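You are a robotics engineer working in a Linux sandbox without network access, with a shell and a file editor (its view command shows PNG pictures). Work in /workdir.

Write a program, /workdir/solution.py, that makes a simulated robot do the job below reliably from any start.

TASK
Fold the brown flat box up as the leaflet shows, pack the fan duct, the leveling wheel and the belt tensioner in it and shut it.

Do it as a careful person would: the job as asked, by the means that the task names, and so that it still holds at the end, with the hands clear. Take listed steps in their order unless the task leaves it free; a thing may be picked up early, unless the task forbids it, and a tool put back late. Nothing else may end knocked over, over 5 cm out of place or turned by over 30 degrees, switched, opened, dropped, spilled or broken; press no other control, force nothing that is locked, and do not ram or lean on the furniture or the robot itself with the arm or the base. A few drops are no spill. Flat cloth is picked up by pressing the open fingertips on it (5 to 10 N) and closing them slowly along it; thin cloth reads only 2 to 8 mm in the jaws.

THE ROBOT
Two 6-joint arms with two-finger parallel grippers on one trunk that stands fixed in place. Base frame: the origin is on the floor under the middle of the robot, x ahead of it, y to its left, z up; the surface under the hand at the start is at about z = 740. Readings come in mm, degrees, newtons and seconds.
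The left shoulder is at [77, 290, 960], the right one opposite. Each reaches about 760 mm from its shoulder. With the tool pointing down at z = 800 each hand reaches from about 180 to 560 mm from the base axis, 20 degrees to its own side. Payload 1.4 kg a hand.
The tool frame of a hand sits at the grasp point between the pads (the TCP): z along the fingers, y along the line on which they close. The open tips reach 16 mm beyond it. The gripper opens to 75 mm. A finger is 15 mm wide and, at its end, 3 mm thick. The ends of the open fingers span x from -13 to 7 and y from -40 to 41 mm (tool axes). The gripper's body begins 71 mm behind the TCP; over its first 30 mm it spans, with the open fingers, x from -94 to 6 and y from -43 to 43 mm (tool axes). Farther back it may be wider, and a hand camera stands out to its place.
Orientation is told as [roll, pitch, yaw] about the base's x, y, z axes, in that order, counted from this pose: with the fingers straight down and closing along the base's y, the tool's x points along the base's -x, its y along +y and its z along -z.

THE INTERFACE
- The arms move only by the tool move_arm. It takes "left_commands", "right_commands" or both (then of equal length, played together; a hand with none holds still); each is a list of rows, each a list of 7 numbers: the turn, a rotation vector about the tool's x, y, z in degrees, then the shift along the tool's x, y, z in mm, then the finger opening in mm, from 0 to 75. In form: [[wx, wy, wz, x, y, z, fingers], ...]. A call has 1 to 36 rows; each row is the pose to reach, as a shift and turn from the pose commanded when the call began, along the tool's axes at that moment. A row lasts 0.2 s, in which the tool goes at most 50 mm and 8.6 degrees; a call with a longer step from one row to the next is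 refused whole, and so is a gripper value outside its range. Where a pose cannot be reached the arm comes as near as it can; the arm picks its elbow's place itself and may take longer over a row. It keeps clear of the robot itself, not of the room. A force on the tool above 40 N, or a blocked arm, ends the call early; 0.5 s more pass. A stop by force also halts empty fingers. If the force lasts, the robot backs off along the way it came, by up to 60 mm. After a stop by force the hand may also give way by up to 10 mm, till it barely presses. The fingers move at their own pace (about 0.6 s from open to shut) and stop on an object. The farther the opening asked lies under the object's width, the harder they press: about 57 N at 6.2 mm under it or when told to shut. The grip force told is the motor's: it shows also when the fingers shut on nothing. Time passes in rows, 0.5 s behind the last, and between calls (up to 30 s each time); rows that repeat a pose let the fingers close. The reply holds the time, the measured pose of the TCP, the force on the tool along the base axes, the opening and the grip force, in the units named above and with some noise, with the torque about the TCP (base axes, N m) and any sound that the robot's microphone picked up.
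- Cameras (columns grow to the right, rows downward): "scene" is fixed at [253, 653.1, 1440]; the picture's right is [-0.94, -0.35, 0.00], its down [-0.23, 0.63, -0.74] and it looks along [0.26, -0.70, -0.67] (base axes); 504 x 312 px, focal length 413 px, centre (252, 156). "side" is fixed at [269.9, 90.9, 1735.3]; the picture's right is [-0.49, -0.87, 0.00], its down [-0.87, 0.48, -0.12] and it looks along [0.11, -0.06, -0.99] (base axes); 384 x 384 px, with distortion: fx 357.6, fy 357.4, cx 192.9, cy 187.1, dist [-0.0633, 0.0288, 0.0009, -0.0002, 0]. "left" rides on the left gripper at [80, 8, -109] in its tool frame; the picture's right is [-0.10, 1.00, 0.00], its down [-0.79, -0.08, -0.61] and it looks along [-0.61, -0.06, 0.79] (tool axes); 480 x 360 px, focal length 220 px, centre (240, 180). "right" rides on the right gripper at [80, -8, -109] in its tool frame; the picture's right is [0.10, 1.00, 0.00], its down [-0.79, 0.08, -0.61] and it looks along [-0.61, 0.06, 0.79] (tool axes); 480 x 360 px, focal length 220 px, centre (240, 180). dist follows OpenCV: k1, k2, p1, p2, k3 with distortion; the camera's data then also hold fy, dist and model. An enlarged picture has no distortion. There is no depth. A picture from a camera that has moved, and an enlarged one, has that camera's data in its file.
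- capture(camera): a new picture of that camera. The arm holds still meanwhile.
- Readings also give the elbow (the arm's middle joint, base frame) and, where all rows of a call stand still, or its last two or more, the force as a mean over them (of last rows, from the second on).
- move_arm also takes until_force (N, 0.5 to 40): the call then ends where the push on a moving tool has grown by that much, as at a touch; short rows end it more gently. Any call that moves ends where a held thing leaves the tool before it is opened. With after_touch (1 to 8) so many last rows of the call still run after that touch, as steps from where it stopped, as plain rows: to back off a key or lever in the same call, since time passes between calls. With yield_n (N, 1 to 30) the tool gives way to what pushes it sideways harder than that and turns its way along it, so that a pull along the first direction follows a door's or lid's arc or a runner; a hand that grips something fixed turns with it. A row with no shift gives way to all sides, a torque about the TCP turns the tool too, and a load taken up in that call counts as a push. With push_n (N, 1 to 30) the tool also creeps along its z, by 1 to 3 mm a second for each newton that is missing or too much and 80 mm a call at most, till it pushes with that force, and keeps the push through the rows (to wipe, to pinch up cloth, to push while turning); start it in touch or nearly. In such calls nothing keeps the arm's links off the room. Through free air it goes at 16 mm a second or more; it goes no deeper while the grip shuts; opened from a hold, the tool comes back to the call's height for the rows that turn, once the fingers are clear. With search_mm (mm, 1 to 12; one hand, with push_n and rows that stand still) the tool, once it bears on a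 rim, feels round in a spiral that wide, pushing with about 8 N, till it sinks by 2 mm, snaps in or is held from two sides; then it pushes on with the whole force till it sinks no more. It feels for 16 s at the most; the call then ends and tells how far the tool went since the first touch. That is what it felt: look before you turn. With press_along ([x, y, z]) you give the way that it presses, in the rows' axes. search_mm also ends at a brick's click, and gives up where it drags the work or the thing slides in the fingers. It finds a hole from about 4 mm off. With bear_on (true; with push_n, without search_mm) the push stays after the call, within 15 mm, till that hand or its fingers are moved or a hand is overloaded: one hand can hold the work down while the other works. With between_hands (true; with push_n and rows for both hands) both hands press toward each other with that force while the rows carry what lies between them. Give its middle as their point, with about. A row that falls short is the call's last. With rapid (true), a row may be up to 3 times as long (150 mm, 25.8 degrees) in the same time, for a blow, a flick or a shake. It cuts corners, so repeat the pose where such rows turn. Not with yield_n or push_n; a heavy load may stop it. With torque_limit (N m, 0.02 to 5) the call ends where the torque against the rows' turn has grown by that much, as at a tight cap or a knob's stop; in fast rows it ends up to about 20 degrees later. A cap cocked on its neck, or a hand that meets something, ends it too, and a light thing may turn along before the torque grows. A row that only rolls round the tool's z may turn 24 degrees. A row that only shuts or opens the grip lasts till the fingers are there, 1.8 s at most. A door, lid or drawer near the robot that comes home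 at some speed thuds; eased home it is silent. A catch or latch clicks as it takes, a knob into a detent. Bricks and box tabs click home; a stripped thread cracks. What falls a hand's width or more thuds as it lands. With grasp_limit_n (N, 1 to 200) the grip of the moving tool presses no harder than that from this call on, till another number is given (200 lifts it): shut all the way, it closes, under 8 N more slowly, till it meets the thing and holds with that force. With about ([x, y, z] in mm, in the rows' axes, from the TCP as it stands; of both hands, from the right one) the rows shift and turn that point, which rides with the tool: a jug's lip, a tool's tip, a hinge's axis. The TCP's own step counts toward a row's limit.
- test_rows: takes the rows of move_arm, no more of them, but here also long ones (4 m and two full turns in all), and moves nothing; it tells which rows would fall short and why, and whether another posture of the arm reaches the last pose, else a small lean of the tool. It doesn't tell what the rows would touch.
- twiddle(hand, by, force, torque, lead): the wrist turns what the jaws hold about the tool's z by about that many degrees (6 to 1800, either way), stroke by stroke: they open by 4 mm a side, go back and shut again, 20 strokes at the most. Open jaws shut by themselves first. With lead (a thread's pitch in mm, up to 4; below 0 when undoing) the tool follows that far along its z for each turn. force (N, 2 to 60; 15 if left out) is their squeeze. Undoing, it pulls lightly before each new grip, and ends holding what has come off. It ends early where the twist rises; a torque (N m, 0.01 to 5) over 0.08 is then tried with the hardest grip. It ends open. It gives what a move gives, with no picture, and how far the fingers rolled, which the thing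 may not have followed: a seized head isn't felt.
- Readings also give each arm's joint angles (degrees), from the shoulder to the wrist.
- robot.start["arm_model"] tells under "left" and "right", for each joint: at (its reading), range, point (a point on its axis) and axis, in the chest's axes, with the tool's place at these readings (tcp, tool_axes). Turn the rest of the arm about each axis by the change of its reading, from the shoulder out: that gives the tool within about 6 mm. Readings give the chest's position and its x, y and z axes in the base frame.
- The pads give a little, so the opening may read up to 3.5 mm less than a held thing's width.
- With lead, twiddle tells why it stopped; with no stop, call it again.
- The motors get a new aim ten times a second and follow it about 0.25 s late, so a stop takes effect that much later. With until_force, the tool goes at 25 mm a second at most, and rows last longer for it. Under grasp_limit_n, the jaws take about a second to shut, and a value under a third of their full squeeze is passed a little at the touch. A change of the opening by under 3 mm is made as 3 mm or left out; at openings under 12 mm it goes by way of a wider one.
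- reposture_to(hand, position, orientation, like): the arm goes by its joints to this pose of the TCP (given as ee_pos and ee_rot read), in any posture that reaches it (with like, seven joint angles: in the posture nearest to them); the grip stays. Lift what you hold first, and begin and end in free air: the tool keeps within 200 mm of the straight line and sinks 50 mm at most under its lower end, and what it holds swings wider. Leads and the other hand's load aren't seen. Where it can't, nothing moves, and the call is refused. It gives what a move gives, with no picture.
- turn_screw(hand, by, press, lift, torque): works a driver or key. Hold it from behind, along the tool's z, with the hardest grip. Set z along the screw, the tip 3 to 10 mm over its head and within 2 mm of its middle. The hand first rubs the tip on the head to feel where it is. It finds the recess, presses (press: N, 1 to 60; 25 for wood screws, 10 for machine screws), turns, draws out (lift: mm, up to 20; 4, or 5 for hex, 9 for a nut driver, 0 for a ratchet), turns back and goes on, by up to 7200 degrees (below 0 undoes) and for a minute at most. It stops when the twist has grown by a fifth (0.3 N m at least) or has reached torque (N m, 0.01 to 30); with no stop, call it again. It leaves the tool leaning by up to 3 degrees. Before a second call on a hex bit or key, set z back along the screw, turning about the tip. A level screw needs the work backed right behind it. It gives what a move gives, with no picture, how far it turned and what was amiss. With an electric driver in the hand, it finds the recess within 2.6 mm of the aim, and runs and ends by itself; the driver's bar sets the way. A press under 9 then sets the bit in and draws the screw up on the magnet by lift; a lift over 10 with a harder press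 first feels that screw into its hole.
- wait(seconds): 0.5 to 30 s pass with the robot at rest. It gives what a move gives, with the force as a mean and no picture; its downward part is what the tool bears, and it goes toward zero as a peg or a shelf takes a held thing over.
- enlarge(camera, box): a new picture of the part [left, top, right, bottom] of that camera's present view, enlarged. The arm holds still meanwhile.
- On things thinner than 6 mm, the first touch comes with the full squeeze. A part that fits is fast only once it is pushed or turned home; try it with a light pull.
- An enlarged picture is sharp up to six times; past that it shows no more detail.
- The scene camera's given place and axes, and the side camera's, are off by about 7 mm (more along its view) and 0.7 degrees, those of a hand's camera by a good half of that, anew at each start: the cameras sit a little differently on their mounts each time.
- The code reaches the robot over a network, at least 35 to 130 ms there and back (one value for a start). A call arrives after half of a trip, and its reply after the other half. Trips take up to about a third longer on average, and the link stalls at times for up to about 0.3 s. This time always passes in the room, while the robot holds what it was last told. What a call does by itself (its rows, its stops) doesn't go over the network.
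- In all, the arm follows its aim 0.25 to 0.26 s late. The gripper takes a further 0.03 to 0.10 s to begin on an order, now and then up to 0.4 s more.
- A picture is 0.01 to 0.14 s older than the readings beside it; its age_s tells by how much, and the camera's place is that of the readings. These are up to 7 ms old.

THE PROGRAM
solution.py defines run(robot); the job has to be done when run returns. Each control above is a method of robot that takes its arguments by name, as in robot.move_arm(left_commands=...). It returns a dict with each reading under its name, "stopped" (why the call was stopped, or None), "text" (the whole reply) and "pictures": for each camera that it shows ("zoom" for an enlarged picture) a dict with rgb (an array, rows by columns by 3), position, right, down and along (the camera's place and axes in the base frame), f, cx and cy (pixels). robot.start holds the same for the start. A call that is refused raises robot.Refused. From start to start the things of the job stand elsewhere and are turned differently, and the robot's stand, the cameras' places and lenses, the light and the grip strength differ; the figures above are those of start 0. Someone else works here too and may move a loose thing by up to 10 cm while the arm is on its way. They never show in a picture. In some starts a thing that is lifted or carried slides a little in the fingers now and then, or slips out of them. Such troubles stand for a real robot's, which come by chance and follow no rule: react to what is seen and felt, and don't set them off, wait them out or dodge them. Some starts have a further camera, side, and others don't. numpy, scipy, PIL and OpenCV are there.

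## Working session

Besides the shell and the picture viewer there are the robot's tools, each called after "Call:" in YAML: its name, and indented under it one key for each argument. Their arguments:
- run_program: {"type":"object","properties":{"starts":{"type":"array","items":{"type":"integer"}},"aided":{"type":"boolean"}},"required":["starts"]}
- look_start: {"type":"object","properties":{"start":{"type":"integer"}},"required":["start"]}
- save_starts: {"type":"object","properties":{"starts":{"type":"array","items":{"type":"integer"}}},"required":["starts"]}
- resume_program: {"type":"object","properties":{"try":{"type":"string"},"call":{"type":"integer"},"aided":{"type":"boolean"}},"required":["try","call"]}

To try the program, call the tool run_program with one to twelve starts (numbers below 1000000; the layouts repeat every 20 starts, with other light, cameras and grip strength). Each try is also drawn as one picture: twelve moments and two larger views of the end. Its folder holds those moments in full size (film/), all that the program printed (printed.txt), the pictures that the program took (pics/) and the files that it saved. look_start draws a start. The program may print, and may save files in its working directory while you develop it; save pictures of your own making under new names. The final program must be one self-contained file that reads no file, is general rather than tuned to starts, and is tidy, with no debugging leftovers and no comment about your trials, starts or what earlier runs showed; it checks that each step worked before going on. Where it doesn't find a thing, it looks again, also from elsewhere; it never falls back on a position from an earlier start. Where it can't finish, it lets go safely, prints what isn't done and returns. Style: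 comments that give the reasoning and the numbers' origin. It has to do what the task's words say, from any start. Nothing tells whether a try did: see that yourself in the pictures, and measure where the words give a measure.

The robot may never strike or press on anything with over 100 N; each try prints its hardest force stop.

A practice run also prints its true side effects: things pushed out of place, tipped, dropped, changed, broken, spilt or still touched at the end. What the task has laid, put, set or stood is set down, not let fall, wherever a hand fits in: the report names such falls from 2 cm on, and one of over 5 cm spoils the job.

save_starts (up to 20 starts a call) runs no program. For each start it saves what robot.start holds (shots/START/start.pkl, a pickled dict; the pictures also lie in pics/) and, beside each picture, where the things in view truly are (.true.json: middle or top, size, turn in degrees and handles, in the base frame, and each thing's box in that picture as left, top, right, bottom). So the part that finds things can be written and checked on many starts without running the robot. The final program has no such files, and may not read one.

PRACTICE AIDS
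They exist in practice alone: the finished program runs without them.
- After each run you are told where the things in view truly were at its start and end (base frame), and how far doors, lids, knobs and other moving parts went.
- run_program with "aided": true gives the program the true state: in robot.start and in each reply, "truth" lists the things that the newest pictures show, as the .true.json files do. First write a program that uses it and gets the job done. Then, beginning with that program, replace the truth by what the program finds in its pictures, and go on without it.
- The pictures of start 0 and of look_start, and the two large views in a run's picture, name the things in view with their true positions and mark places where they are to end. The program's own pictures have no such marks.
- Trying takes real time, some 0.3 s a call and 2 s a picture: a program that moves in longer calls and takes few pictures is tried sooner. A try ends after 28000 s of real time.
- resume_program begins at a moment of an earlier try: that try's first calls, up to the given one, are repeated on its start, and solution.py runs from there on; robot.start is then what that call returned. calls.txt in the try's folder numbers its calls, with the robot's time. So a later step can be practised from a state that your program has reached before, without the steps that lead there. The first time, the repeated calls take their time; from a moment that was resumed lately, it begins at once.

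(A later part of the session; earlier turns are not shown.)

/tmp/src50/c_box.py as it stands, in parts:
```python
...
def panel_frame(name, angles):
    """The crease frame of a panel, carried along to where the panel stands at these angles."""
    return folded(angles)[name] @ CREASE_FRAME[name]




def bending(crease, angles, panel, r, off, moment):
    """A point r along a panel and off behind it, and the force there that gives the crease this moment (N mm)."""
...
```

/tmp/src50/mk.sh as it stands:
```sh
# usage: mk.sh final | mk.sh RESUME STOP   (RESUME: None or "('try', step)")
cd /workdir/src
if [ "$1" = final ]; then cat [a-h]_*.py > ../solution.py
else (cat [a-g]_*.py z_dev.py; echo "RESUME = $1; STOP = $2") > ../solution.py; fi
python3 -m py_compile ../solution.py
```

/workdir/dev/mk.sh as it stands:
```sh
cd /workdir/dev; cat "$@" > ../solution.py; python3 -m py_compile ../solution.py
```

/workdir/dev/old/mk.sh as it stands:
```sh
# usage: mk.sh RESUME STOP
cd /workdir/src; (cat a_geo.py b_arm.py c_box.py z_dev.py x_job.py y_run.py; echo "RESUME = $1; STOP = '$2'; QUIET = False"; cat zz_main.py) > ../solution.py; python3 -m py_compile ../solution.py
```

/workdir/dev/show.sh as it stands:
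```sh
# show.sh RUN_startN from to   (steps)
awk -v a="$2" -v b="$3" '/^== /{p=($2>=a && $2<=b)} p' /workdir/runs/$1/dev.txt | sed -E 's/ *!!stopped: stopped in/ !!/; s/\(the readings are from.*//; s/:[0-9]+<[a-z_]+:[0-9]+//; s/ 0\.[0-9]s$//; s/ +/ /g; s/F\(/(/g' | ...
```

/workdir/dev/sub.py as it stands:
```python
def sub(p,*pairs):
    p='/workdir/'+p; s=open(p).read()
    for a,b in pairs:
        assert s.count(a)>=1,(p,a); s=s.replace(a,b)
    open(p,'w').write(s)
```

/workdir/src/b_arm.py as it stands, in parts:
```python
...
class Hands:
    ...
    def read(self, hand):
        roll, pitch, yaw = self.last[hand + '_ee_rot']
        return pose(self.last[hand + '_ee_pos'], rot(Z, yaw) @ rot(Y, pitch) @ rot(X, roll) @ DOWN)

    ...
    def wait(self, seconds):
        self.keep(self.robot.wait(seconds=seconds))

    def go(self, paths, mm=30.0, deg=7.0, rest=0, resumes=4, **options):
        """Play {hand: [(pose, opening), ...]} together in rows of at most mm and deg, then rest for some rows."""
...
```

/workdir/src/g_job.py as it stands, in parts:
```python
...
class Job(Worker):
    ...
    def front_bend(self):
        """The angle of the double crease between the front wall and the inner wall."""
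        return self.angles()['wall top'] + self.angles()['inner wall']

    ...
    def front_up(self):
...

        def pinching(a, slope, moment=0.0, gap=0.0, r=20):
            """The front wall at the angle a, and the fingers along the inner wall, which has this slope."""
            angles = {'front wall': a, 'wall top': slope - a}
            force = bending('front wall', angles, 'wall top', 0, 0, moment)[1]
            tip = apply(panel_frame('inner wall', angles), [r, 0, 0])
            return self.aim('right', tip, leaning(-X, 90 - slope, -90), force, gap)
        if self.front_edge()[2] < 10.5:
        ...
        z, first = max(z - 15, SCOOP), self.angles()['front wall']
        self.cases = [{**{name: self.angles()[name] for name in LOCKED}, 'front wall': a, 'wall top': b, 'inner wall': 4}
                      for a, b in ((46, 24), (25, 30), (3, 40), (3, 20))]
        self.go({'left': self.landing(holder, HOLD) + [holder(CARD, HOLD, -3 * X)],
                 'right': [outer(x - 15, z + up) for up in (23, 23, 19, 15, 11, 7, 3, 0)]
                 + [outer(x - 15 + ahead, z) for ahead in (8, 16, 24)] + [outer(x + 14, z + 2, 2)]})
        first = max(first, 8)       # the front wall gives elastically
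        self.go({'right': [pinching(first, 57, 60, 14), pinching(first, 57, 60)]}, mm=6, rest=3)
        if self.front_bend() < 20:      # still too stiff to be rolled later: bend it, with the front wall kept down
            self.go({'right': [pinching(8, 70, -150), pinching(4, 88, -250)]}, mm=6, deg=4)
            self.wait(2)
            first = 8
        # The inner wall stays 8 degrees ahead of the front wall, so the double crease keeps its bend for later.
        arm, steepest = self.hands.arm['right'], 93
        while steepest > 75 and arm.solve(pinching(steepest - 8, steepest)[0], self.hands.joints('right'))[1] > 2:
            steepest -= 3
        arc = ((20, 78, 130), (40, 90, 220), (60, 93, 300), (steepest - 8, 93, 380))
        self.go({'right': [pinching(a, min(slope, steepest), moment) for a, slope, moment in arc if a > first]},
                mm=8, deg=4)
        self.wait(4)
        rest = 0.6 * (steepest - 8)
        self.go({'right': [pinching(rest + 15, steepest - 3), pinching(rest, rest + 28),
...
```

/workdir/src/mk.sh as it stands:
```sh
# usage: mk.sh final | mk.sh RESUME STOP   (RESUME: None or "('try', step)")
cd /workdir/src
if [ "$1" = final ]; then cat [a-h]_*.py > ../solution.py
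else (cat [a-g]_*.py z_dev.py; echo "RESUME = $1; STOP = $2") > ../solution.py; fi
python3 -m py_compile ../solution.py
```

```bash
cd /workdir; cat > /tmp/e3.py <<'EOF'
exec(open('dev/sub.py').read())
sub('src/g_job.py',
('''        def pinching(a, slope, moment=0.0, gap=0.0, r=20):
''','''        def pinching(a, slope, moment=0.0, gap=0.0, r=20, thrust=0.0):
'''),
('''            force = bending('front wall', angles, 'wall top', 0, 0, moment)[1]
''','''            force = bending('front wall', angles, 'wall top', 0, 0, moment)[1]
            force -= thrust * panel_frame('front wall', angles)[:3, 0]
'''),
('''        if self.front_bend() < 20:      # still too stiff to be rolled later: bend it, with the front wall kept down
            self.go({'right': [pinching(8, 70, -150), pinching(4, 88, -250)]}, mm=6, deg=4)
            self.wait(2)
            first = 8
''','''        if self.front_bend() < 20:
            # It is still too stiff to be rolled later. The thrust along the front wall makes the lower crease
            # of the two give way, as it must for the inner wall to clear the ears.
            self.go({'right': [pinching(15, slope, -60, thrust=12) for slope in (57, 92)]}, mm=6, deg=4)
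            self.wait(2)
'''))
EOF
python3 /tmp/e3.py; sh src/mk.sh "('057_start14', 9)" 10
```

```text
(no output)
```

Call:
resume_program:
  try: "057_start14"
  call: 169
  aided: true

```text
start 14: the program ran to its end; ended at 395 s after 59 calls; force stops 0; side effects: none; picture: runs/059_start14/film.png
truly, at the start (base frame, mm): brown flat box middle [354.0, 60.0, 741.0], turned -93.0 degrees; fan duct middle [324.0, -186.0, 753.0], turned -88.0 degrees; brown flat box inside top [355.0, 60.0, 743.0], turned -93.0 degrees; leveling wheel middle [404.0, -193.0, 753.0], turned -94.0 degrees; belt tensioner middle [483.0, -199.0, 753.0], turned -102.0 degrees; brown flat box front wall middle [266.0, 64.0, 741.0], turned to -0.0 degrees (shut 90.0, open 0.0); brown flat box wall top middle [241.0, 65.0, 741.0], turned to -0.0 degrees (shut 90.0, open 0.0); brown flat box inner wall middle [216.0, 67.0, 741.0], turned to 0.0 degrees (shut 90.0, open 0.0); brown flat box right front ear middle [259.0, -39.0, 741.0], turned to -0.0 degrees (shut 90.0, open 0.0); brown flat box right side middle [349.0, -43.0, 741.0], turned to 0.0 degrees (shut 90.0, open 0.0); brown flat box left front ear middle [268.0, 167.0, 741.0], turned to -0.0 degrees (shut 90.0, open 0.0); brown flat box left side middle [359.0, 163.0, 741.0], turned to 0.0 degrees (shut 90.0, open 0.0); brown flat box back wall middle [442.0, 56.0, 741.0], turned to -0.0 degrees (shut 90.0, open 0.0); brown flat box right back ear middle [437.0, -47.0, 741.0], turned to 0.0 degrees (shut 90.0, open 0.0); spares tray middle [404.0, -193.0, 744.0], turned -94.0 degrees; brown flat box left back ear middle [446.0, 159.0, 741.0], turned to 0.0 degrees (shut 90.0, open 0.0)
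truly, at the end (base frame, mm): brown flat box middle [367.0, 160.0, 741.0], turned -6.0 degrees; fan duct middle [324.0, -186.0, 753.0], turned -88.0 degrees; brown flat box inside top [367.0, 162.0, 743.0], turned -6.0 degrees; leveling wheel middle [404.0, -193.0, 753.0], turned -94.0 degrees; belt tensioner middle [483.0, -199.0, 753.0], turned -102.0 degrees; spares tray middle [404.0, -193.0, 744.0], turned -94.0 degrees; brown flat box left lid wing middle [292.0, 342.0, 745.0], turned to 1.1 degrees (shut 90.0, open 0.0); brown flat box lid flap middle [392.0, 408.0, 746.0], turned to -0.0 degrees (shut 90.0, open 0.0); brown flat box lid middle [384.0, 330.0, 745.0], turned to -0.9 degrees (shut 90.0, open 0.0); brown flat box left back ear middle [316.0, 230.0, 763.0], turned to 86.3 degrees (shut 90.0, open 0.0); brown flat box back wall middle [376.0, 248.0, 742.0], turned to 2.2 degrees (shut 90.0, open 0.0); brown flat box right lid wing middle [477.0, 324.0, 746.0], turned to 5.8 degrees (shut 90.0, open 0.0); brown flat box wall top middle [361.0, 97.0, 785.0], turned to 88.9 degrees (shut 90.0, open 0.0); brown flat box right back ear middle [431.0, 219.0, 763.0], turned to 85.9 degrees (shut 90.0, open 0.0); brown flat box front wall middle [361.0, 93.0, 763.0], turned to 89.3 degrees (shut 90.0, open 0.0); brown flat box left side middle [286.0, 168.0, 763.0], turned to 89.1 degrees (shut 90.0, open 0.0)
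truly, parts that move: brown flat box front wall turns from 90 (shut) to 0 (open) degrees: -0 at the start, -0 to 94.7 on the way, 89.3 at the end; brown flat box wall top turns from 90 (shut) to 0 (open) degrees: -0 at the start, -0 to 98 on the way, 88.9 at the end; brown flat box inner wall turns from 90 (shut) to 0 (open) degrees: 0 at the start, -9.2 to 108.8 on the way, 90.1 at the end; brown flat box right front ear turns from 90 (shut) to 0 (open) degrees: -0 at the start, -0 to 114.6 on the way, 89.5 at the end; brown flat box right side turns from 90 (shut) to 0 (open) degrees: 0 at the start, 0 to 90.4 on the way, 89.1 at the end; brown flat box left front ear turns from 90 (shut) to 0 (open) degrees: -0 at the start, -0 to 114.7 on the way, 89.5 at the end; brown flat box left side turns from 90 (shut) to 0 (open) degrees: 0 at the start, 0 to 90.6 on the way, 89.1 at the end; brown flat box back wall turns from 90 (shut) to 0 (open) degrees: -0 at the start, -0 to 2.2 on the way, 2.2 at the end
```

```bash
cd /workdir; sh dev/show.sh 059_start14 9 10 165 | sed -n '6,48p'
```

```text
176 290 front_up:1268 L(1 26 2) g0 (4 -0 22) R(-121 -1 33) g40 (-1 0 -1) | FW 19
177 292 front_up:1272 R(-122 0 36) g2 (-1 -1 0) | IW 13 WT 22
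178 296 front_up:1276 R(-102 2 49) g2 (-16 4 6) | IW 11 WT 52 FW 30
179 299 front_up:1277 L(1 27 1) g0 (4 -0 22) R(-101 2 50) g2 (-11 -0 7) 
180 304 front_up:1283 R(-63 1 73) g2 (-14 4 -2) | IW -9 WT 6 FW 92 LS 70 LFE 94 RFE 94 RS 69
181 309 front_up:1285 L(1 27 2) g0 (3 -0 24) R(-63 1 73) g2 (-7 -1 -1) 
182 313 front_up:1287 L(-1 28 7) g0 (-0 -1 -2) R(-108 -0 100) g36 (-1 0 -1) | IW 2 WT 23 LFE 72 FW 50 RFE 71
183 315 front_up:1290 L(-1 28 71) g0 (0 -3 -2) R(-133 0 108) g39 (3 -4 -1) 
185 LOOK lr [sc 284 n 270 sh 0.95 su 3] at(366 158 84) err(-2 2 0) FW 49/50 WT 16/23 IW 10/2 LS 71/70 LFE 64/72 RS 70/69 RFE 68/71
== 10 lock the front wall (call 185)
186 317 travel L(24 26 72) g0 (-1 -1 1) R(-149 -2 82) g0 (-0 -1 1) 
188 LOOK lr [sc 312 n 310 sh 0.90 su 2] at(366 158 84) err(-2 2 0) WT 13/23 IW 12/2 LFE 65/72
189 322 front_over L(25 25 2) g0 (3 -1 22) R(-144 -2 36) g20 (1 -0 -1) 
190 324 steer R(-102 -1 73) g58 (-3 2 -0) | WT 25 FW 73 RFE 82 LFE 83
191 325 steer R(-88 -1 68) g58 (-5 5 0) | WT 30 FW 81 RFE 86 LFE 86
192 327 steer R(-71 -2 62) g58 (-2 0 3) | WT 38 IW 6 FW 90 RFE 100 LFE 100
193 329 steer R(-68 -2 49) g58 (-1 1 6) | WT 47 IW 9 FW 95 LS 75 RFE 110 LFE 110 RS 75
194 330 steer R(-67 -1 46) g58 (-2 0 10) | WT 56 IW 12 LS 78 RFE 114 LFE 114 RS 78
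195 332 steer R(-57 -0 47) g36 (-5 1 15) | WT 66 LS 82 RS 82
196 334 front_over R(-55 -0 49) g33 (-5 1 15) | WT 68 IW 15 FW 92
197 336 front_over R(-55 -0 50) g32 (-4 1 11) 
198 338 steer R(-69 -3 39) g58 (1 -2 9) | WT 73 LS 85 RS 85
199 340 steer R(-57 1 21) g37 (-1 -1 5) | WT 98 FW 90 IW 40 RFE 91 LFE 90 LS 91 RS 90
200 342 front_over R(-53 2 6) g31 (8 -6 3) | IW 51
201 344 front_over R(-52 3 7) g31 (-2 1 0) 
202 345 front_over R(-59 2 8) g18 (-0 1 -0) !! row 4 (right hand): the held thing left the tool; the commanded pose is now the measured one | box(368 160 85 0) IW 94
203 348 front_over L(25 25 1) g0 (1 1 27) R(-61 2 9) g14 (7 -5 -2) | box(367 160 85 0) IW 100 WT 72
204 349 front_over R(-64 3 9) g9 (-0 1 -0) | box(367 159 84 0) IW 109
205 351 front_over R(-64 3 8) g9 (0 -1 3) 
206 353 front_over R(-65 2 7) g9 (4 -1 7) 
207 355 front_over R(-65 2 6) g9 (-0 0 10) | IW 106
208 357 front_over R(-65 2 5) g9 (1 -1 11) | IW 104 WT 76
209 360 front_over R(-67 5 21) g16 (2 -1 0) | IW 102
210 362 front_over R(-65 4 21) g9 (-1 0 0) | WT 78
211 364 front_over R(-65 5 20) g9 (-0 1 3) 
212 366 front_over R(-66 4 20) g9 (-1 1 9) 
213 368 front_over R(-65 4 17) g9 (-1 1 12) !!heard: click, click | box(367 158 84 0) WT 80
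214 370 front_over R(-65 4 5) g9 (-1 1 13) | IW 99
215 371 front_over R(-68 8 8) g20 (4 -4 -1) 
216 374 front_over L(27 26 62) g0 (-1 -0 -3) R(-63 1 84) g30 (-2 2 -1) | box(367 158 85 0)
218 LOOK lr [sc 276 n 281 sh 0.96 su 1] at(365 156 85) err(-3 2 -0) FW 89/89 WT 85/81 IW 94/98 LS 89/89 LFE 88/90 RS 88/88 RFE 90/90
219 378 travel R(-332 9 192) g75 (2 -3 0) 
220 381 travel L(-61 1 92) g75 (2 4 0) 
```

```bash
cd /workdir; sh src/mk.sh None None
```

```text
(no output)
```

Call:
run_program:
  starts: [3,5,6,15,34,20,31,32]
  aided: true

```text
start 3: the program ran to its end; ended at 599 s after 307 calls; force stops 0; side effects: none; picture: runs/060_start3/film.png
truly, at the start (base frame, mm): brown flat box middle [326.0, 135.0, 741.0], turned -78.0 degrees; fan duct middle [326.0, -135.0, 753.0], turned -89.0 degrees; brown flat box inside top [328.0, 135.0, 743.0], turned -78.0 degrees; leveling wheel middle [406.0, -142.0, 753.0], turned -95.0 degrees; belt tensioner middle [485.0, -148.0, 753.0], turned -103.0 degrees; spares tray middle [406.0, -142.0, 744.0], turned -95.0 degrees; brown flat box front wall middle [239.0, 117.0, 741.0], turned to -0.0 degrees (shut 90.0, open 0.0); brown flat box wall top middle [215.0, 112.0, 741.0], turned to -0.0 degrees (shut 90.0, open 0.0); brown flat box inner wall middle [191.0, 107.0, 741.0], turned to 0.0 degrees (shut 90.0, open 0.0); brown flat box right front ear middle [258.0, 16.0, 741.0], turned to -0.0 degrees (shut 90.0, open 0.0); brown flat box right side middle [346.0, 34.0, 741.0], turned to 0.0 degrees (shut 90.0, open 0.0); brown flat box left front ear middle [217.0, 218.0, 741.0], turned to -0.0 degrees (shut 90.0, open 0.0); brown flat box left side middle [305.0, 236.0, 741.0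], turned to 0.0 degrees (shut 90.0, open 0.0); brown flat box back wall middle [412.0, 152.0, 741.0], turned to -0.0 degrees (shut 90.0, open 0.0); brown flat box right back ear middle [432.0, 51.0, 741.0], turned to 0.0 degrees (shut 90.0, open 0.0); brown flat box left back ear middle [391.0, 253.0, 741.0], turned to 0.0 degrees (shut 90.0, open 0.0)
truly, at the end (base frame, mm): brown flat box middle [368.0, 140.0, 741.0], turned 18.0 degrees; fan duct middle [328.0, 153.0, 752.0], turned 18.0 degrees; brown flat box inside top [368.0, 141.0, 743.0], turned 18.0 degrees; leveling wheel middle [394.0, 176.0, 752.0], turned -41.0 degrees; belt tensioner middle [377.0, 117.0, 752.0], turned 17.0 degrees; spares tray middle [406.0, -142.0, 744.0], turned -95.0 degrees; brown flat box left front ear middle [336.0, 62.0, 763.0], turned to 89.5 degrees (shut 90.0, open 0.0); brown flat box back wall middle [348.0, 204.0, 763.0], turned to 87.3 degrees (shut 90.0, open 0.0); brown flat box wall top middle [388.0, 79.0, 784.0], turned to 90.8 degrees (shut 90.0, open 0.0); brown flat box left back ear middle [294.0, 182.0, 763.0], turned to 89.3 degrees (shut 90.0, open 0.0); brown flat box front wall middle [389.0, 76.0, 763.0], turned to 89.3 degrees (shut 90.0, open 0.0); brown flat box inner wall middle [387.0, 83.0, 763.0], turned to 88.3 degrees (shut 90.0, open 0.0); brown flat box lid flap middle [386.0, 87.0, 761.0], turned to 83.9 degrees (shut 90.0, open 0.0); brown flat box lid middle [366.0, 146.0, 781.0], turned to 95.6 degrees (shut 90.0, open 0.0); brown flat box left side middle [291.0, 114.0, 763.0], turned to 89.7 degrees (shut 90.0, open 0.0); brown flat box right front ear middle [440.0, 96.0, 763.0], turned to 89.5 degrees (shut 90.0, open 0.0)
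truly, parts that move: brown flat box front wall turns from 90 (shut) to 0 (open) degrees: -0 at the start, -0 to 92.5 on the way, 89.3 at the end; brown flat box wall top turns from 90 (shut) to 0 (open) degrees: -0 at the start, -2.1 to 97.7 on the way, 90.8 at the end; brown flat box inner wall turns from 90 (shut) to 0 (open) degrees: 0 at the start, -8.7 to 108.2 on the way, 88.3 at the end; brown flat box right front ear turns from 90 (shut) to 0 (open) degrees: -0 at the start, -17.9 to 129.4 on the way, 89.5 at the end; brown flat box right side turns from 90 (shut) to 0 (open) degrees: 0 at the start, -0.1 to 142.4 on the way, 89.9 at the end; brown flat box left front ear turns from 90 (shut) to 0 (open) degrees: -0 at the start, -12.2 to 133.4 on the way, 89.5 at the end; brown flat box left side turns from 90 (shut) to 0 (open) degrees: 0 at the start, 0 to 140.2 on the way, 89.7 at the end; brown flat box back wall turns from 90 (shut) to 0 (open) degrees: -0 at the start, -0 to 88.2 on the way, 87.3 at the end
pack the belt tensioner: the belt tensioner is not in the fingers
The box is folded, packed and shut.

start 5: the program ran to its end; ended at 627 s after 306 calls; force stops 0; side effects: none; picture: runs/060_start5/film.png
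truly, at the start (base frame, mm): brown flat box middle [345.0, 157.0, 741.0], turned -84.0 degrees; fan duct middle [330.0, -105.0, 753.0], turned -98.0 degrees; brown flat box inside top [347.0, 158.0, 743.0], turned -84.0 degrees; leveling wheel middle [407.0, -124.0, 753.0], turned -104.0 degrees; belt tensioner middle [485.0, -144.0, 753.0], turned -112.0 degrees; brown flat box back wall middle [433.0, 167.0, 741.0], turned to -0.0 degrees (shut 90.0, open 0.0); brown flat box left side middle [335.0, 260.0, 741.0], turned to 0.0 degrees (shut 90.0, open 0.0); spares tray middle [407.0, -124.0, 744.0], turned -104.0 degrees; brown flat box front wall middle [258.0, 148.0, 741.0], turned to -0.0 degrees (shut 90.0, open 0.0); brown flat box right side middle [356.0, 55.0, 741.0], turned to 0.0 degrees (shut 90.0, open 0.0); brown flat box left back ear middle [422.0, 269.0, 741.0], turned to 0.0 degrees (shut 90.0, open 0.0); brown flat box wall top middle [233.0, 145.0, 741.0], turned to -0.0 degrees (shut 90.0, open 0.0); brown flat box right back ear middle [444.0, 64.0, 741.0], turned to 0.0 degrees (shut 90.0, open 0.0); brown flat box left front ear middle [245.0, 250.0, 741.0], turned to -0.0 degrees (shut 90.0, open 0.0); brown flat box right front ear middle [267.0, 45.0, 741.0], turned to -0.0 degrees (shut 90.0, open 0.0); brown flat box inner wall middle [209.0, 143.0, 741.0], turned to 0.0 degrees (shut 90.0, open 0.0)
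truly, at the end (base frame, mm): brown flat box middle [371.0, 142.0, 741.0], turned 18.0 degrees; brown flat box inside top [370.0, 144.0, 743.0], turned 18.0 degrees; leveling wheel middle [397.0, 177.0, 752.0], turned -52.0 degrees; belt tensioner middle [378.0, 122.0, 752.0], turned 18.0 degrees; spares tray middle [407.0, -124.0, 744.0], turned -104.0 degrees; brown flat box left front ear middle [339.0, 65.0, 763.0], turned to 89.5 degrees (shut 90.0, open 0.0); brown flat box back wall middle [349.0, 206.0, 763.0], turned to 87.3 degrees (shut 90.0, open 0.0); brown flat box wall top middle [391.0, 82.0, 784.0], turned to 91.0 degrees (shut 90.0, open 0.0); brown flat box right back ear middle [405.0, 220.0, 762.0], turned to 89.4 degrees (shut 90.0, open 0.0); brown flat box left back ear middle [296.0, 184.0, 763.0], turned to 89.3 degrees (shut 90.0, open 0.0); brown flat box front wall middle [392.0, 79.0, 763.0], turned to 89.3 degrees (shut 90.0, open 0.0); brown flat box inner wall middle [389.0, 85.0, 763.0], turned to 88.1 degrees (shut 90.0, open 0.0); brown flat box lid flap middle [388.0, 90.0, 761.0], turned to 83.7 degrees (shut 90.0, open 0.0); brown flat box lid middle [368.0, 149.0, 781.0], turned to 95.7 degrees (shut 90.0, open 0.0); brown flat box left side middle [293.0, 117.0, 763.0], turned to 89.7 degrees (shut 90.0, open 0.0); brown flat box right front ear middle [442.0, 99.0, 762.0], turned to 89.6 degrees (shut 90.0, open 0.0)
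truly, parts that move: brown flat box back wall turns from 90 (shut) to 0 (open) degrees: -0 at the start, -0 to 87.7 on the way, 87.3 at the end; brown flat box left side turns from 90 (shut) to 0 (open) degrees: 0 at the start, 0 to 140.3 on the way, 89.7 at the end; brown flat box front wall turns from 90 (shut) to 0 (open) degrees: -0 at the start, -0 to 93.3 on the way, 89.3 at the end; brown flat box right side turns from 90 (shut) to 0 (open) degrees: 0 at the start, -0.1 to 142.3 on the way, 91.1 at the end; brown flat box left back ear turns from 90 (shut) to 0 (open) degrees: 0 at the start, -12.4 to 147.2 on the way, 89.3 at the end; brown flat box wall top turns from 90 (shut) to 0 (open) degrees: -0 at the start, -0.1 to 98.2 on the way, 91 at the end; brown flat box right back ear turns from 90 (shut) to 0 (open) degrees: 0 at the start, -17.4 to 150.9 on the way, 89.4 at the end; brown flat box left front ear turns from 90 (shut) to 0 (open) degrees: -0 at the start, -12.4 to 131 on the way, 89.5 at the end
start the front wall: not yet
The box is folded, packed and shut.

start 6: the program ran to its end; ended at 621 s after 324 calls; force stops 0; side effects: none; picture: runs/060_start6/film.png
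truly, at the start (base frame, mm): brown flat box middle [343.0, 132.0, 741.0], turned -84.0 degrees; fan duct middle [331.0, -127.0, 753.0], turned -74.0 degrees; brown flat box inside top [345.0, 132.0, 743.0], turned -84.0 degrees; leveling wheel middle [410.0, -113.0, 753.0], turned -80.0 degrees; belt tensioner middle [489.0, -100.0, 753.0], turned -88.0 degrees; brown flat box left side middle [333.0, 235.0, 741.0], turned to 0.0 degrees (shut 90.0, open 0.0); brown flat box back wall middle [431.0, 141.0, 741.0], turned to -0.0 degrees (shut 90.0, open 0.0); brown flat box left back ear middle [420.0, 243.0, 741.0], turned to 0.0 degrees (shut 90.0, open 0.0); brown flat box front wall middle [256.0, 123.0, 741.0], turned to -0.0 degrees (shut 90.0, open 0.0); brown flat box left front ear middle [243.0, 225.0, 741.0], turned to -0.0 degrees (shut 90.0, open 0.0); brown flat box wall top middle [231.0, 121.0, 741.0], turned to -0.0 degrees (shut 90.0, open 0.0); brown flat box right side middle [354.0, 29.0, 741.0], turned to 0.0 degrees (shut 90.0, open 0.0); brown flat box right back ear middle [441.0, 39.0, 741.0], turned to 0.0 degrees (shut 90.0, open 0.0); brown flat box lid middle [514.0, 149.0, 741.0], turned to -0.0 degrees (shut 90.0, open 0.0); brown flat box inner wall middle [206.0, 118.0, 741.0], turned to 0.0 degrees (shut 90.0, open 0.0); brown flat box left lid wing middle [507.0, 242.0, 741.0], turned to 0.0 degrees (shut 90.0, open 0.0)
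truly, at the end (base frame, mm): brown flat box middle [372.0, 140.0, 741.0], turned 18.0 degrees; fan duct middle [330.0, 153.0, 752.0], turned 19.0 degrees; brown flat box inside top [372.0, 142.0, 743.0], turned 18.0 degrees; leveling wheel middle [399.0, 175.0, 752.0], turned -30.0 degrees; belt tensioner middle [379.0, 119.0, 752.0], turned 17.0 degrees; spares tray middle [410.0, -113.0, 744.0], turned -80.0 degrees; brown flat box left front ear middle [340.0, 63.0, 763.0], turned to 89.5 degrees (shut 90.0, open 0.0); brown flat box wall top middle [391.0, 80.0, 784.0], turned to 92.7 degrees (shut 90.0, open 0.0); brown flat box back wall middle [352.0, 205.0, 763.0], turned to 87.3 degrees (shut 90.0, open 0.0); brown flat box left back ear middle [298.0, 184.0, 763.0], turned to 89.3 degrees (shut 90.0, open 0.0); brown flat box front wall middle [392.0, 77.0, 763.0], turned to 89.3 degrees (shut 90.0, open 0.0); brown flat box inner wall middle [390.0, 84.0, 763.0], turned to 86.4 degrees (shut 90.0, open 0.0); brown flat box lid flap middle [389.0, 88.0, 761.0], turned to 83.8 degrees (shut 90.0, open 0.0); brown flat box lid middle [370.0, 147.0, 781.0], turned to 95.7 degrees (shut 90.0, open 0.0); brown flat box left side middle [294.0, 116.0, 763.0], turned to 89.7 degrees (shut 90.0, open 0.0); brown flat box right front ear middle [443.0, 96.0, 763.0], turned to 89.6 degrees (shut 90.0, open 0.0)
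truly, parts that move: brown flat box left side turns from 90 (shut) to 0 (open) degrees: 0 at the start, 0 to 140.1 on the way, 89.7 at the end; brown flat box back wall turns from 90 (shut) to 0 (open) degrees: -0 at the start, -0 to 87.6 on the way, 87.3 at the end; brown flat box left back ear turns from 90 (shut) to 0 (open) degrees: 0 at the start, -11.9 to 146.8 on the way, 89.3 at the end; brown flat box front wall turns from 90 (shut) to 0 (open) degrees: -0 at the start, -0 to 93.7 on the way, 89.3 at the end; brown flat box left front ear turns from 90 (shut) to 0 (open) degrees: -0 at the start, -11.9 to 130.5 on the way, 89.5 at the end; brown flat box wall top turns from 90 (shut) to 0 (open) degrees: -0 at the start, -0.4 to 97.5 on the way, 92.7 at the end; brown flat box right side turns from 90 (shut) to 0 (open) degrees: 0 at the start, -0.1 to 141.7 on the way, 90.9 at the end; brown flat box right back ear turns from 90 (shut) to 0 (open) degrees: 0 at the start, -15.9 to 150.4 on the way, 89.4 at the end
start the front wall: not yet
start the front wall: not yet
start the front wall: not yet
The box is folded, packed and shut.

start 15: the program ran to its end; ended at 153 s after 89 calls; force stops 0; side effects: none; picture: runs/060_start15/film.png
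truly, at the start (base frame, mm): brown flat box middle [318.0, 114.0, 741.0], turned -86.0 degrees; fan duct middle [337.0, -98.0, 753.0], turned -105.0 degrees; brown flat box inside top [320.0, 114.0, 743.0], turned -86.0 degrees; leveling wheel middle [412.0, -127.0, 753.0], turned -111.0 degrees; belt tensioner middle [487.0, -155.0, 753.0], turned -119.0 degrees; brown flat box left side middle [311.0, 216.0, 741.0], turned to 0.0 degrees (shut 90.0, open 0.0); brown flat box back wall middle [406.0, 120.0, 741.0], turned to -0.0 degrees (shut 90.0, open 0.0); brown flat box left back ear middle [399.0, 222.0, 741.0], turned to 0.0 degrees (shut 90.0, open 0.0); spares tray middle [412.0, -127.0, 744.0], turned -111.0 degrees; brown flat box right side middle [325.0, 11.0, 741.0], turned to 0.0 degrees (shut 90.0, open 0.0); brown flat box front wall middle [230.0, 108.0, 741.0], turned to -0.0 degrees (shut 90.0, open 0.0); brown flat box lid middle [489.0, 125.0, 741.0], turned to -0.0 degrees (shut 90.0, open 0.0); brown flat box left front ear middle [221.0, 210.0, 741.0], turned to -0.0 degrees (shut 90.0, open 0.0); brown flat box right front ear middle [235.0, 5.0, 741.0], turned to -0.0 degrees (shut 90.0, open 0.0); brown flat box left lid wing middle [486.0, 218.0, 741.0], turned to 0.0 degrees (shut 90.0, open 0.0); brown flat box right back ear middle [413.0, 17.0, 741.0], turned to 0.0 degrees (shut 90.0, open 0.0)
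truly, at the end (base frame, mm): brown flat box middle [319.0, 137.0, 741.0], turned -87.0 degrees; fan duct middle [337.0, -98.0, 753.0], turned -105.0 degrees; brown flat box inside top [321.0, 137.0, 743.0], turned -87.0 degrees; leveling wheel middle [412.0, -127.0, 753.0], turned -111.0 degrees; belt tensioner middle [487.0, -155.0, 753.0], turned -119.0 degrees; spares tray middle [412.0, -127.0, 744.0], turned -111.0 degrees; brown flat box left side middle [315.0, 236.0, 754.0], turned to 35.3 degrees (shut 90.0, open 0.0); brown flat box right side middle [324.0, 34.0, 744.0], turned to 6.6 degrees (shut 90.0, open 0.0); brown flat box left front ear middle [225.0, 232.0, 754.0], turned to 0.3 degrees (shut 90.0, open 0.0); brown flat box right front ear middle [234.0, 30.0, 744.0], turned to 0.5 degrees (shut 90.0, open 0.0); brown flat box right back ear middle [412.0, 39.0, 744.0], turned to 0.7 degrees (shut 90.0, open 0.0); brown flat box left back ear middle [402.0, 240.0, 753.0], turned to -1.2 degrees (shut 90.0, open 0.0); brown flat box right lid wing middle [497.0, 52.0, 742.0], turned to 1.4 degrees (shut 90.0, open 0.0); brown flat box left lid wing middle [489.0, 238.0, 742.0], turned to 1.2 degrees (shut 90.0, open 0.0); brown flat box front wall middle [231.0, 133.0, 742.0], turned to 1.1 degrees (shut 90.0, open 0.0); brown flat box wall top middle [206.0, 132.0, 742.0], turned to -1.1 degrees (shut 90.0, open 0.0)
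truly, parts that move: brown flat box left side turns from 90 (shut) to 0 (open) degrees: 0 at the start, 0 to 56.7 on the way, 35.3 at the end; brown flat box back wall turns from 90 (shut) to 0 (open) degrees: -0 at the start, -0 to 0.8 on the way, 0.1 at the end; brown flat box left back ear turns from 90 (shut) to 0 (open) degrees: 0 at the start, -1.2 to 0.9 on the way, -1.2 at the end; brown flat box right side turns from 90 (shut) to 0 (open) degrees: 0 at the start, -0.1 to 10.7 on the way, 6.6 at the end; brown flat box front wall turns from 90 (shut) to 0 (open) degrees: -0 at the start, -0 to 1.2 on the way, 1.1 at the end; brown flat box lid turns from 90 (shut) to 0 (open) degrees: -0 at the start, -0.2 to -0 on the way, -0.1 at the end; brown flat box left front ear turns from 90 (shut) to 0 (open) degrees: -0 at the start, -0 to 0.4 on the way, 0.3 at the end; brown flat box right front ear turns from 90 (shut) to 0 (open) degrees: -0 at the start, -0 to 0.7 on the way, 0.5 at the end
start the right side: not yet
start the right side: not yet
start the right side: not yet
start the right side: not yet
start the right side: not yet
Not done: could not start the right side.

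start 34: the program ran to its end; ended at 615 s after 304 calls; force stops 0; side effects: none; picture: runs/060_start34/film.png
truly, at the start (base frame, mm): brown flat box middle [354.0, 60.0, 741.0], turned -93.0 degrees; fan duct middle [324.0, -186.0, 753.0], turned -88.0 degrees; brown flat box inside top [355.0, 60.0, 743.0], turned -93.0 degrees; leveling wheel middle [404.0, -193.0, 753.0], turned -94.0 degrees; belt tensioner middle [483.0, -199.0, 753.0], turned -102.0 degrees; brown flat box front wall middle [266.0, 64.0, 741.0], turned to -0.0 degrees (shut 90.0, open 0.0); brown flat box wall top middle [241.0, 65.0, 741.0], turned to -0.0 degrees (shut 90.0, open 0.0); brown flat box inner wall middle [216.0, 67.0, 741.0], turned to 0.0 degrees (shut 90.0, open 0.0); brown flat box right front ear middle [259.0, -39.0, 741.0], turned to -0.0 degrees (shut 90.0, open 0.0); brown flat box left front ear middle [268.0, 167.0, 741.0], turned to -0.0 degrees (shut 90.0, open 0.0); brown flat box right side middle [349.0, -43.0, 741.0], turned to 0.0 degrees (shut 90.0, open 0.0); brown flat box left side middle [359.0, 163.0, 741.0], turned to 0.0 degrees (shut 90.0, open 0.0); spares tray middle [404.0, -193.0, 744.0], turned -94.0 degrees; brown flat box back wall middle [442.0, 56.0, 741.0], turned to -0.0 degrees (shut 90.0, open 0.0); brown flat box right back ear middle [437.0, -47.0, 741.0], turned to 0.0 degrees (shut 90.0, open 0.0); brown flat box left back ear middle [446.0, 159.0, 741.0], turned to 0.0 degrees (shut 90.0, open 0.0)
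truly, at the end (base frame, mm): brown flat box middle [373.0, 139.0, 741.0], turned 18.0 degrees; fan duct middle [332.0, 151.0, 752.0], turned 19.0 degrees; brown flat box inside top [372.0, 140.0, 743.0], turned 18.0 degrees; leveling wheel middle [398.0, 175.0, 752.0], turned -33.0 degrees; belt tensioner middle [378.0, 121.0, 752.0], turned 18.0 degrees; spares tray middle [404.0, -193.0, 744.0], turned -94.0 degrees; brown flat box left front ear middle [341.0, 62.0, 763.0], turned to 89.5 degrees (shut 90.0, open 0.0); brown flat box back wall middle [352.0, 203.0, 763.0], turned to 87.3 degrees (shut 90.0, open 0.0); brown flat box wall top middle [393.0, 78.0, 784.0], turned to 90.8 degrees (shut 90.0, open 0.0); brown flat box right back ear middle [407.0, 217.0, 763.0], turned to 89.4 degrees (shut 90.0, open 0.0); brown flat box front wall middle [394.0, 75.0, 763.0], turned to 89.3 degrees (shut 90.0, open 0.0); brown flat box inner wall middle [392.0, 82.0, 763.0], turned to 88.3 degrees (shut 90.0, open 0.0); brown flat box lid flap middle [390.0, 86.0, 761.0], turned to 84.0 degrees (shut 90.0, open 0.0); brown flat box lid middle [371.0, 145.0, 781.0], turned to 95.5 degrees (shut 90.0, open 0.0); brown flat box left side middle [295.0, 113.0, 763.0], turned to 89.7 degrees (shut 90.0, open 0.0); brown flat box right front ear middle [444.0, 95.0, 763.0], turned to 89.6 degrees (shut 90.0, open 0.0)
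truly, parts that move: brown flat box front wall turns from 90 (shut) to 0 (open) degrees: -0 at the start, -0 to 92 on the way, 89.3 at the end; brown flat box wall top turns from 90 (shut) to 0 (open) degrees: -0 at the start, -0 to 97.3 on the way, 90.8 at the end; brown flat box inner wall turns from 90 (shut) to 0 (open) degrees: 0 at the start, -9.1 to 110 on the way, 88.3 at the end; brown flat box right front ear turns from 90 (shut) to 0 (open) degrees: -0 at the start, -13.5 to 128.5 on the way, 89.6 at the end; brown flat box left front ear turns from 90 (shut) to 0 (open) degrees: -0 at the start, -11.7 to 131.1 on the way, 89.5 at the end; brown flat box right side turns from 90 (shut) to 0 (open) degrees: 0 at the start, -0.1 to 140.8 on the way, 90.6 at the end; brown flat box left side turns from 90 (shut) to 0 (open) degrees: 0 at the start, -0.1 to 140 on the way, 89.7 at the end; brown flat box back wall turns from 90 (shut) to 0 (open) degrees: -0 at the start, -0 to 87.9 on the way, 87.3 at the end
fold the left wing in: not yet
fold the left wing in: not yet
The box is folded, packed and shut.

start 20: the program ran to its end; ended at 703 s after 357 calls; force stops 0; side effects: none; picture: runs/060_start20/film.png
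truly, at the start (base frame, mm): brown flat box middle [347.0, 92.0, 741.0], turned -83.0 degrees; fan duct middle [334.0, -163.0, 753.0], turned -74.0 degrees; brown flat box inside top [349.0, 92.0, 743.0], turned -83.0 degrees; leveling wheel middle [412.0, -148.0, 753.0], turned -80.0 degrees; belt tensioner middle [491.0, -134.0, 753.0], turned -88.0 degrees; spares tray middle [412.0, -148.0, 744.0], turned -80.0 degrees; brown flat box left side middle [335.0, 195.0, 741.0], turned to 0.0 degrees (shut 90.0, open 0.0); brown flat box front wall middle [260.0, 82.0, 741.0], turned to -0.0 degrees (shut 90.0, open 0.0); brown flat box left front ear middle [245.0, 184.0, 741.0], turned to -0.0 degrees (shut 90.0, open 0.0); brown flat box wall top middle [235.0, 79.0, 741.0], turned to -0.0 degrees (shut 90.0, open 0.0); brown flat box right side middle [360.0, -10.0, 741.0], turned to 0.0 degrees (shut 90.0, open 0.0); brown flat box inner wall middle [211.0, 76.0, 741.0], turned to 0.0 degrees (shut 90.0, open 0.0); brown flat box right front ear middle [270.0, -21.0, 741.0], turned to -0.0 degrees (shut 90.0, open 0.0); brown flat box back wall middle [435.0, 103.0, 741.0], turned to -0.0 degrees (shut 90.0, open 0.0); brown flat box left back ear middle [422.0, 205.0, 741.0], turned to 0.0 degrees (shut 90.0, open 0.0); brown flat box right back ear middle [447.0, 1.0, 741.0], turned to 0.0 degrees (shut 90.0, open 0.0)
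truly, at the end (base frame, mm): brown flat box middle [374.0, 143.0, 741.0], turned 15.0 degrees; fan duct middle [334.0, 156.0, 752.0], turned 15.0 degrees; brown flat box inside top [374.0, 145.0, 743.0], turned 15.0 degrees; leveling wheel middle [399.0, 170.0, 752.0], turned -31.0 degrees; belt tensioner middle [380.0, 124.0, 752.0], turned 15.0 degrees; spares tray middle [412.0, -148.0, 744.0], turned -80.0 degrees; brown flat box back wall middle [357.0, 208.0, 763.0], turned to 87.3 degrees (shut 90.0, open 0.0); brown flat box left front ear middle [338.0, 68.0, 763.0], turned to 89.5 degrees (shut 90.0, open 0.0); brown flat box wall top middle [390.0, 82.0, 784.0], turned to 94.9 degrees (shut 90.0, open 0.0); brown flat box right back ear middle [413.0, 219.0, 762.0], turned to 89.4 degrees (shut 90.0, open 0.0); brown flat box front wall middle [391.0, 78.0, 763.0], turned to 89.4 degrees (shut 90.0, open 0.0); brown flat box inner wall middle [389.0, 85.0, 763.0], turned to 84.1 degrees (shut 90.0, open 0.0); brown flat box lid flap middle [388.0, 90.0, 761.0], turned to 83.7 degrees (shut 90.0, open 0.0); brown flat box lid middle [372.0, 150.0, 781.0], turned to 95.8 degrees (shut 90.0, open 0.0); brown flat box right front ear middle [442.0, 95.0, 762.0], turned to 89.6 degrees (shut 90.0, open 0.0); brown flat box left side middle [295.0, 122.0, 763.0], turned to 89.8 degrees (shut 90.0, open 0.0)
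truly, parts that move: brown flat box left side turns from 90 (shut) to 0 (open) degrees: 0 at the start, -0.1 to 139.3 on the way, 89.8 at the end; brown flat box front wall turns from 90 (shut) to 0 (open) degrees: -0 at the start, -0.1 to 93.7 on the way, 89.4 at the end; brown flat box left front ear turns from 90 (shut) to 0 (open) degrees: -0 at the start, -10.3 to 129.9 on the way, 89.5 at the end; brown flat box wall top turns from 90 (shut) to 0 (open) degrees: -0 at the start, -0.4 to 97.8 on the way, 94.9 at the end; brown flat box right side turns from 90 (shut) to 0 (open) degrees: 0 at the start, 0 to 141.4 on the way, 91.1 at the end; brown flat box inner wall turns from 90 (shut) to 0 (open) degrees: 0 at the start, -9.2 to 100.7 on the way, 84.1 at the end; brown flat box right front ear turns from 90 (shut) to 0 (open) degrees: -0 at the start, -14.7 to 129.4 on the way, 89.6 at the end; brown flat box back wall turns from 90 (shut) to 0 (open) degrees: -0 at the start, -0 to 87.3 on the way, 87.3 at the end
start the front wall: not yet
start the front wall: not yet
start the front wall: not yet
pack the leveling wheel: the leveling wheel is not in the fingers
shut the lid: not yet
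The box is folded, packed and shut.

start 31: the program ran to its end; ended at 411 s after 249 calls; force stops 1, the hardest at 40 N; side effects: none; picture: runs/060_start31/film.png
truly, at the start (base frame, mm): brown flat box middle [392.0, 201.0, 741.0], turned -86.0 degrees; fan duct middle [371.0, -8.0, 753.0], turned -80.0 degrees; brown flat box inside top [393.0, 201.0, 743.0], turned -86.0 degrees; leveling wheel middle [450.0, -3.0, 753.0], turned -86.0 degrees; belt tensioner middle [530.0, 3.0, 753.0], turned -94.0 degrees; folded green t-shirt middle [330.0, -528.0, 750.0], turned -1.0 degrees; brown flat box front wall middle [303.0, 195.0, 741.0], turned to -0.0 degrees (shut 90.0, open 0.0); brown flat box wall top middle [279.0, 193.0, 741.0], turned to -0.0 degrees (shut 90.0, open 0.0); brown flat box left front ear middle [295.0, 298.0, 741.0], turned to -0.0 degrees (shut 90.0, open 0.0); brown flat box inner wall middle [254.0, 192.0, 741.0], turned to 0.0 degrees (shut 90.0, open 0.0); brown flat box left side middle [385.0, 304.0, 741.0], turned to 0.0 degrees (shut 90.0, open 0.0); brown flat box right front ear middle [308.0, 92.0, 741.0], turned to -0.0 degrees (shut 90.0, open 0.0); brown flat box right side middle [398.0, 98.0, 741.0], turned to 0.0 degrees (shut 90.0, open 0.0); brown flat box back wall middle [480.0, 206.0, 741.0], turned to -0.0 degrees (shut 90.0, open 0.0); brown flat box left back ear middle [472.0, 309.0, 741.0], turned to 0.0 degrees (shut 90.0, open 0.0); brown flat box right back ear middle [486.0, 104.0, 741.0], turned to 0.0 degrees (shut 90.0, open 0.0)
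truly, at the end (base frame, mm): brown flat box middle [373.0, 244.0, 742.0], turned -7.0 degrees; fan duct middle [371.0, -8.0, 753.0], turned -80.0 degrees; brown flat box inside top [373.0, 245.0, 743.0], turned -7.0 degrees; leveling wheel middle [450.0, -3.0, 753.0], turned -86.0 degrees; belt tensioner middle [530.0, 3.0, 753.0], turned -94.0 degrees; brown flat box left back ear middle [314.0, 316.0, 770.0], turned to 86.1 degrees (shut 90.0, open 0.0); brown flat box left lid wing middle [302.0, 427.0, 746.0], turned to 15.5 degrees (shut 90.0, open 0.0); brown flat box lid middle [393.0, 414.0, 742.0], turned to -0.1 degrees (shut 90.0, open 0.0); brown flat box back wall middle [383.0, 331.0, 742.0], turned to 0.1 degrees (shut 90.0, open 0.0); brown flat box left side middle [284.0, 254.0, 762.0], turned to 68.4 degrees (shut 90.0, open 0.0); brown flat box lid flap middle [402.0, 492.0, 742.0], turned to -0.0 degrees (shut 90.0, open 0.0); brown flat box right back ear middle [445.0, 299.0, 769.0], turned to 89.1 degrees (shut 90.0, open 0.0); spares tray middle [450.0, -3.0, 744.0], turned -86.0 degrees; brown flat box right lid wing middle [486.0, 405.0, 742.0], turned to 0.0 degrees (shut 90.0, open 0.0); brown flat box left front ear middle [300.0, 182.0, 771.0], turned to 74.9 degrees (shut 90.0, open 0.0); brown flat box right side middle [460.0, 233.0, 762.0], turned to 72.3 degrees (shut 90.0, open 0.0)
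truly, parts that move: brown flat box front wall turns from 90 (shut) to 0 (open) degrees: -0 at the start, -0 to 14.8 on the way, 0.2 at the end; brown flat box wall top turns from 90 (shut) to 0 (open) degrees: -0 at the start, -0.5 to 14.8 on the way, -0.2 at the end; brown flat box left front ear turns from 90 (shut) to 0 (open) degrees: -0 at the start, -8.9 to 132.6 on the way, 74.9 at the end; brown flat box inner wall turns from 90 (shut) to 0 (open) degrees: 0 at the start, -0.5 to 13.8 on the way, -0.2 at the end; brown flat box left side turns from 90 (shut) to 0 (open) degrees: 0 at the start, -0.1 to 138.7 on the way, 68.4 at the end; brown flat box right front ear turns from 90 (shut) to 0 (open) degrees: -0 at the start, -13.1 to 130.9 on the way, 74 at the end; brown flat box right side turns from 90 (shut) to 0 (open) degrees: 0 at the start, -0.1 to 140.6 on the way, 72.3 at the end; brown flat box back wall turns from 90 (shut) to 0 (open) degrees: -0 at the start, -0.1 to 3 on the way, 0.1 at the end
fold the left side up: not yet
fold the left side up: stopped in row 2 (right hand): the force on the tool passed its limit at 40 N (the readings are from after the stop); the commanded pose is now the measured one
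fold the left side up: stopped in row 2 (right hand): the arm was blocked (hand on something outside); the commanded pose is now the measured one
start the front wall: not yet
start the front wall: not yet
start the front wall: not yet
start the front wall: not yet
start the front wall: not yet
Not done: could not start the front wall.

start 32: the program ran to its end; ended at 576 s after 291 calls; force stops 0; side effects: none; picture: runs/060_start32/film.png
truly, at the start (base frame, mm): brown flat box middle [404.0, 107.0, 741.0], turned -117.0 degrees; fan duct middle [384.0, -174.0, 753.0], turned -92.0 degrees; brown flat box inside top [406.0, 106.0, 743.0], turned -117.0 degrees; leveling wheel middle [463.0, -185.0, 753.0], turned -98.0 degrees; belt tensioner middle [542.0, -197.0, 753.0], turned -106.0 degrees; brown flat box right front ear middle [277.0, 56.0, 741.0], turned to -0.0 degrees (shut 90.0, open 0.0); brown flat box front wall middle [326.0, 147.0, 741.0], turned to -0.0 degrees (shut 90.0, open 0.0); brown flat box wall top middle [304.0, 158.0, 741.0], turned to -0.0 degrees (shut 90.0, open 0.0); brown flat box right side middle [357.0, 15.0, 741.0], turned to 0.0 degrees (shut 90.0, open 0.0); brown flat box inner wall middle [282.0, 170.0, 741.0], turned to 0.0 degrees (shut 90.0, open 0.0); spares tray middle [463.0, -185.0, 744.0], turned -98.0 degrees; brown flat box right back ear middle [436.0, -25.0, 741.0], turned to 0.0 degrees (shut 90.0, open 0.0); brown flat box back wall middle [483.0, 67.0, 741.0], turned to -0.0 degrees (shut 90.0, open 0.0); brown flat box left front ear middle [371.0, 240.0, 741.0], turned to -0.0 degrees (shut 90.0, open 0.0); brown flat box left side middle [452.0, 199.0, 741.0], turned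 to 0.0 degrees (shut 90.0, open 0.0); brown flat box left back ear middle [529.0, 158.0, 741.0], turned to 0.0 degrees (shut 90.0, open 0.0)
truly, at the end (base frame, mm): brown flat box middle [371.0, 131.0, 741.0], turned 17.0 degrees; fan duct middle [329.0, 146.0, 752.0], turned 17.0 degrees; brown flat box inside top [370.0, 132.0, 743.0], turned 17.0 degrees; leveling wheel middle [395.0, 163.0, 752.0], turned -38.0 degrees; belt tensioner middle [375.0, 113.0, 752.0], turned 16.0 degrees; spares tray middle [463.0, -185.0, 744.0], turned -98.0 degrees; brown flat box left front ear middle [337.0, 54.0, 763.0], turned to 89.5 degrees (shut 90.0, open 0.0); brown flat box wall top middle [389.0, 70.0, 784.0], turned to 94.7 degrees (shut 90.0, open 0.0); brown flat box front wall middle [390.0, 66.0, 763.0], turned to 89.4 degrees (shut 90.0, open 0.0); brown flat box inner wall middle [388.0, 73.0, 763.0], turned to 84.3 degrees (shut 90.0, open 0.0); brown flat box back wall middle [351.0, 195.0, 763.0], turned to 87.2 degrees (shut 90.0, open 0.0); brown flat box lid flap middle [387.0, 78.0, 761.0], turned to 83.9 degrees (shut 90.0, open 0.0); brown flat box left back ear middle [298.0, 175.0, 763.0], turned to 89.3 degrees (shut 90.0, open 0.0); brown flat box left side middle [293.0, 107.0, 763.0], turned to 89.7 degrees (shut 90.0, open 0.0); brown flat box left lid wing middle [296.0, 113.0, 765.0], turned to 90.7 degrees (shut 90.0, open 0.0); brown flat box lid middle [369.0, 137.0, 781.0], turned to 95.5 degrees (shut 90.0, open 0.0)
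truly, parts that move: brown flat box right front ear turns from 90 (shut) to 0 (open) degrees: -0 at the start, -17.1 to 135.4 on the way, 89.6 at the end; brown flat box front wall turns from 90 (shut) to 0 (open) degrees: -0 at the start, -0 to 92.2 on the way, 89.4 at the end; brown flat box wall top turns from 90 (shut) to 0 (open) degrees: -0 at the start, -0 to 97.5 on the way, 94.7 at the end; brown flat box right side turns from 90 (shut) to 0 (open) degrees: 0 at the start, -0.1 to 142.1 on the way, 90.3 at the end; brown flat box inner wall turns from 90 (shut) to 0 (open) degrees: 0 at the start, -9 to 107.6 on the way, 84.3 at the end; brown flat box right back ear turns from 90 (shut) to 0 (open) degrees: 0 at the start, -17.1 to 148.7 on the way, 89.4 at the end; brown flat box back wall turns from 90 (shut) to 0 (open) degrees: -0 at the start, -0 to 88.4 on the way, 87.2 at the end; brown flat box left front ear turns from 90 (shut) to 0 (open) degrees: -0 at the start, -9.8 to 133 on the way, 89.5 at the end
The box is folded, packed and shut.
```

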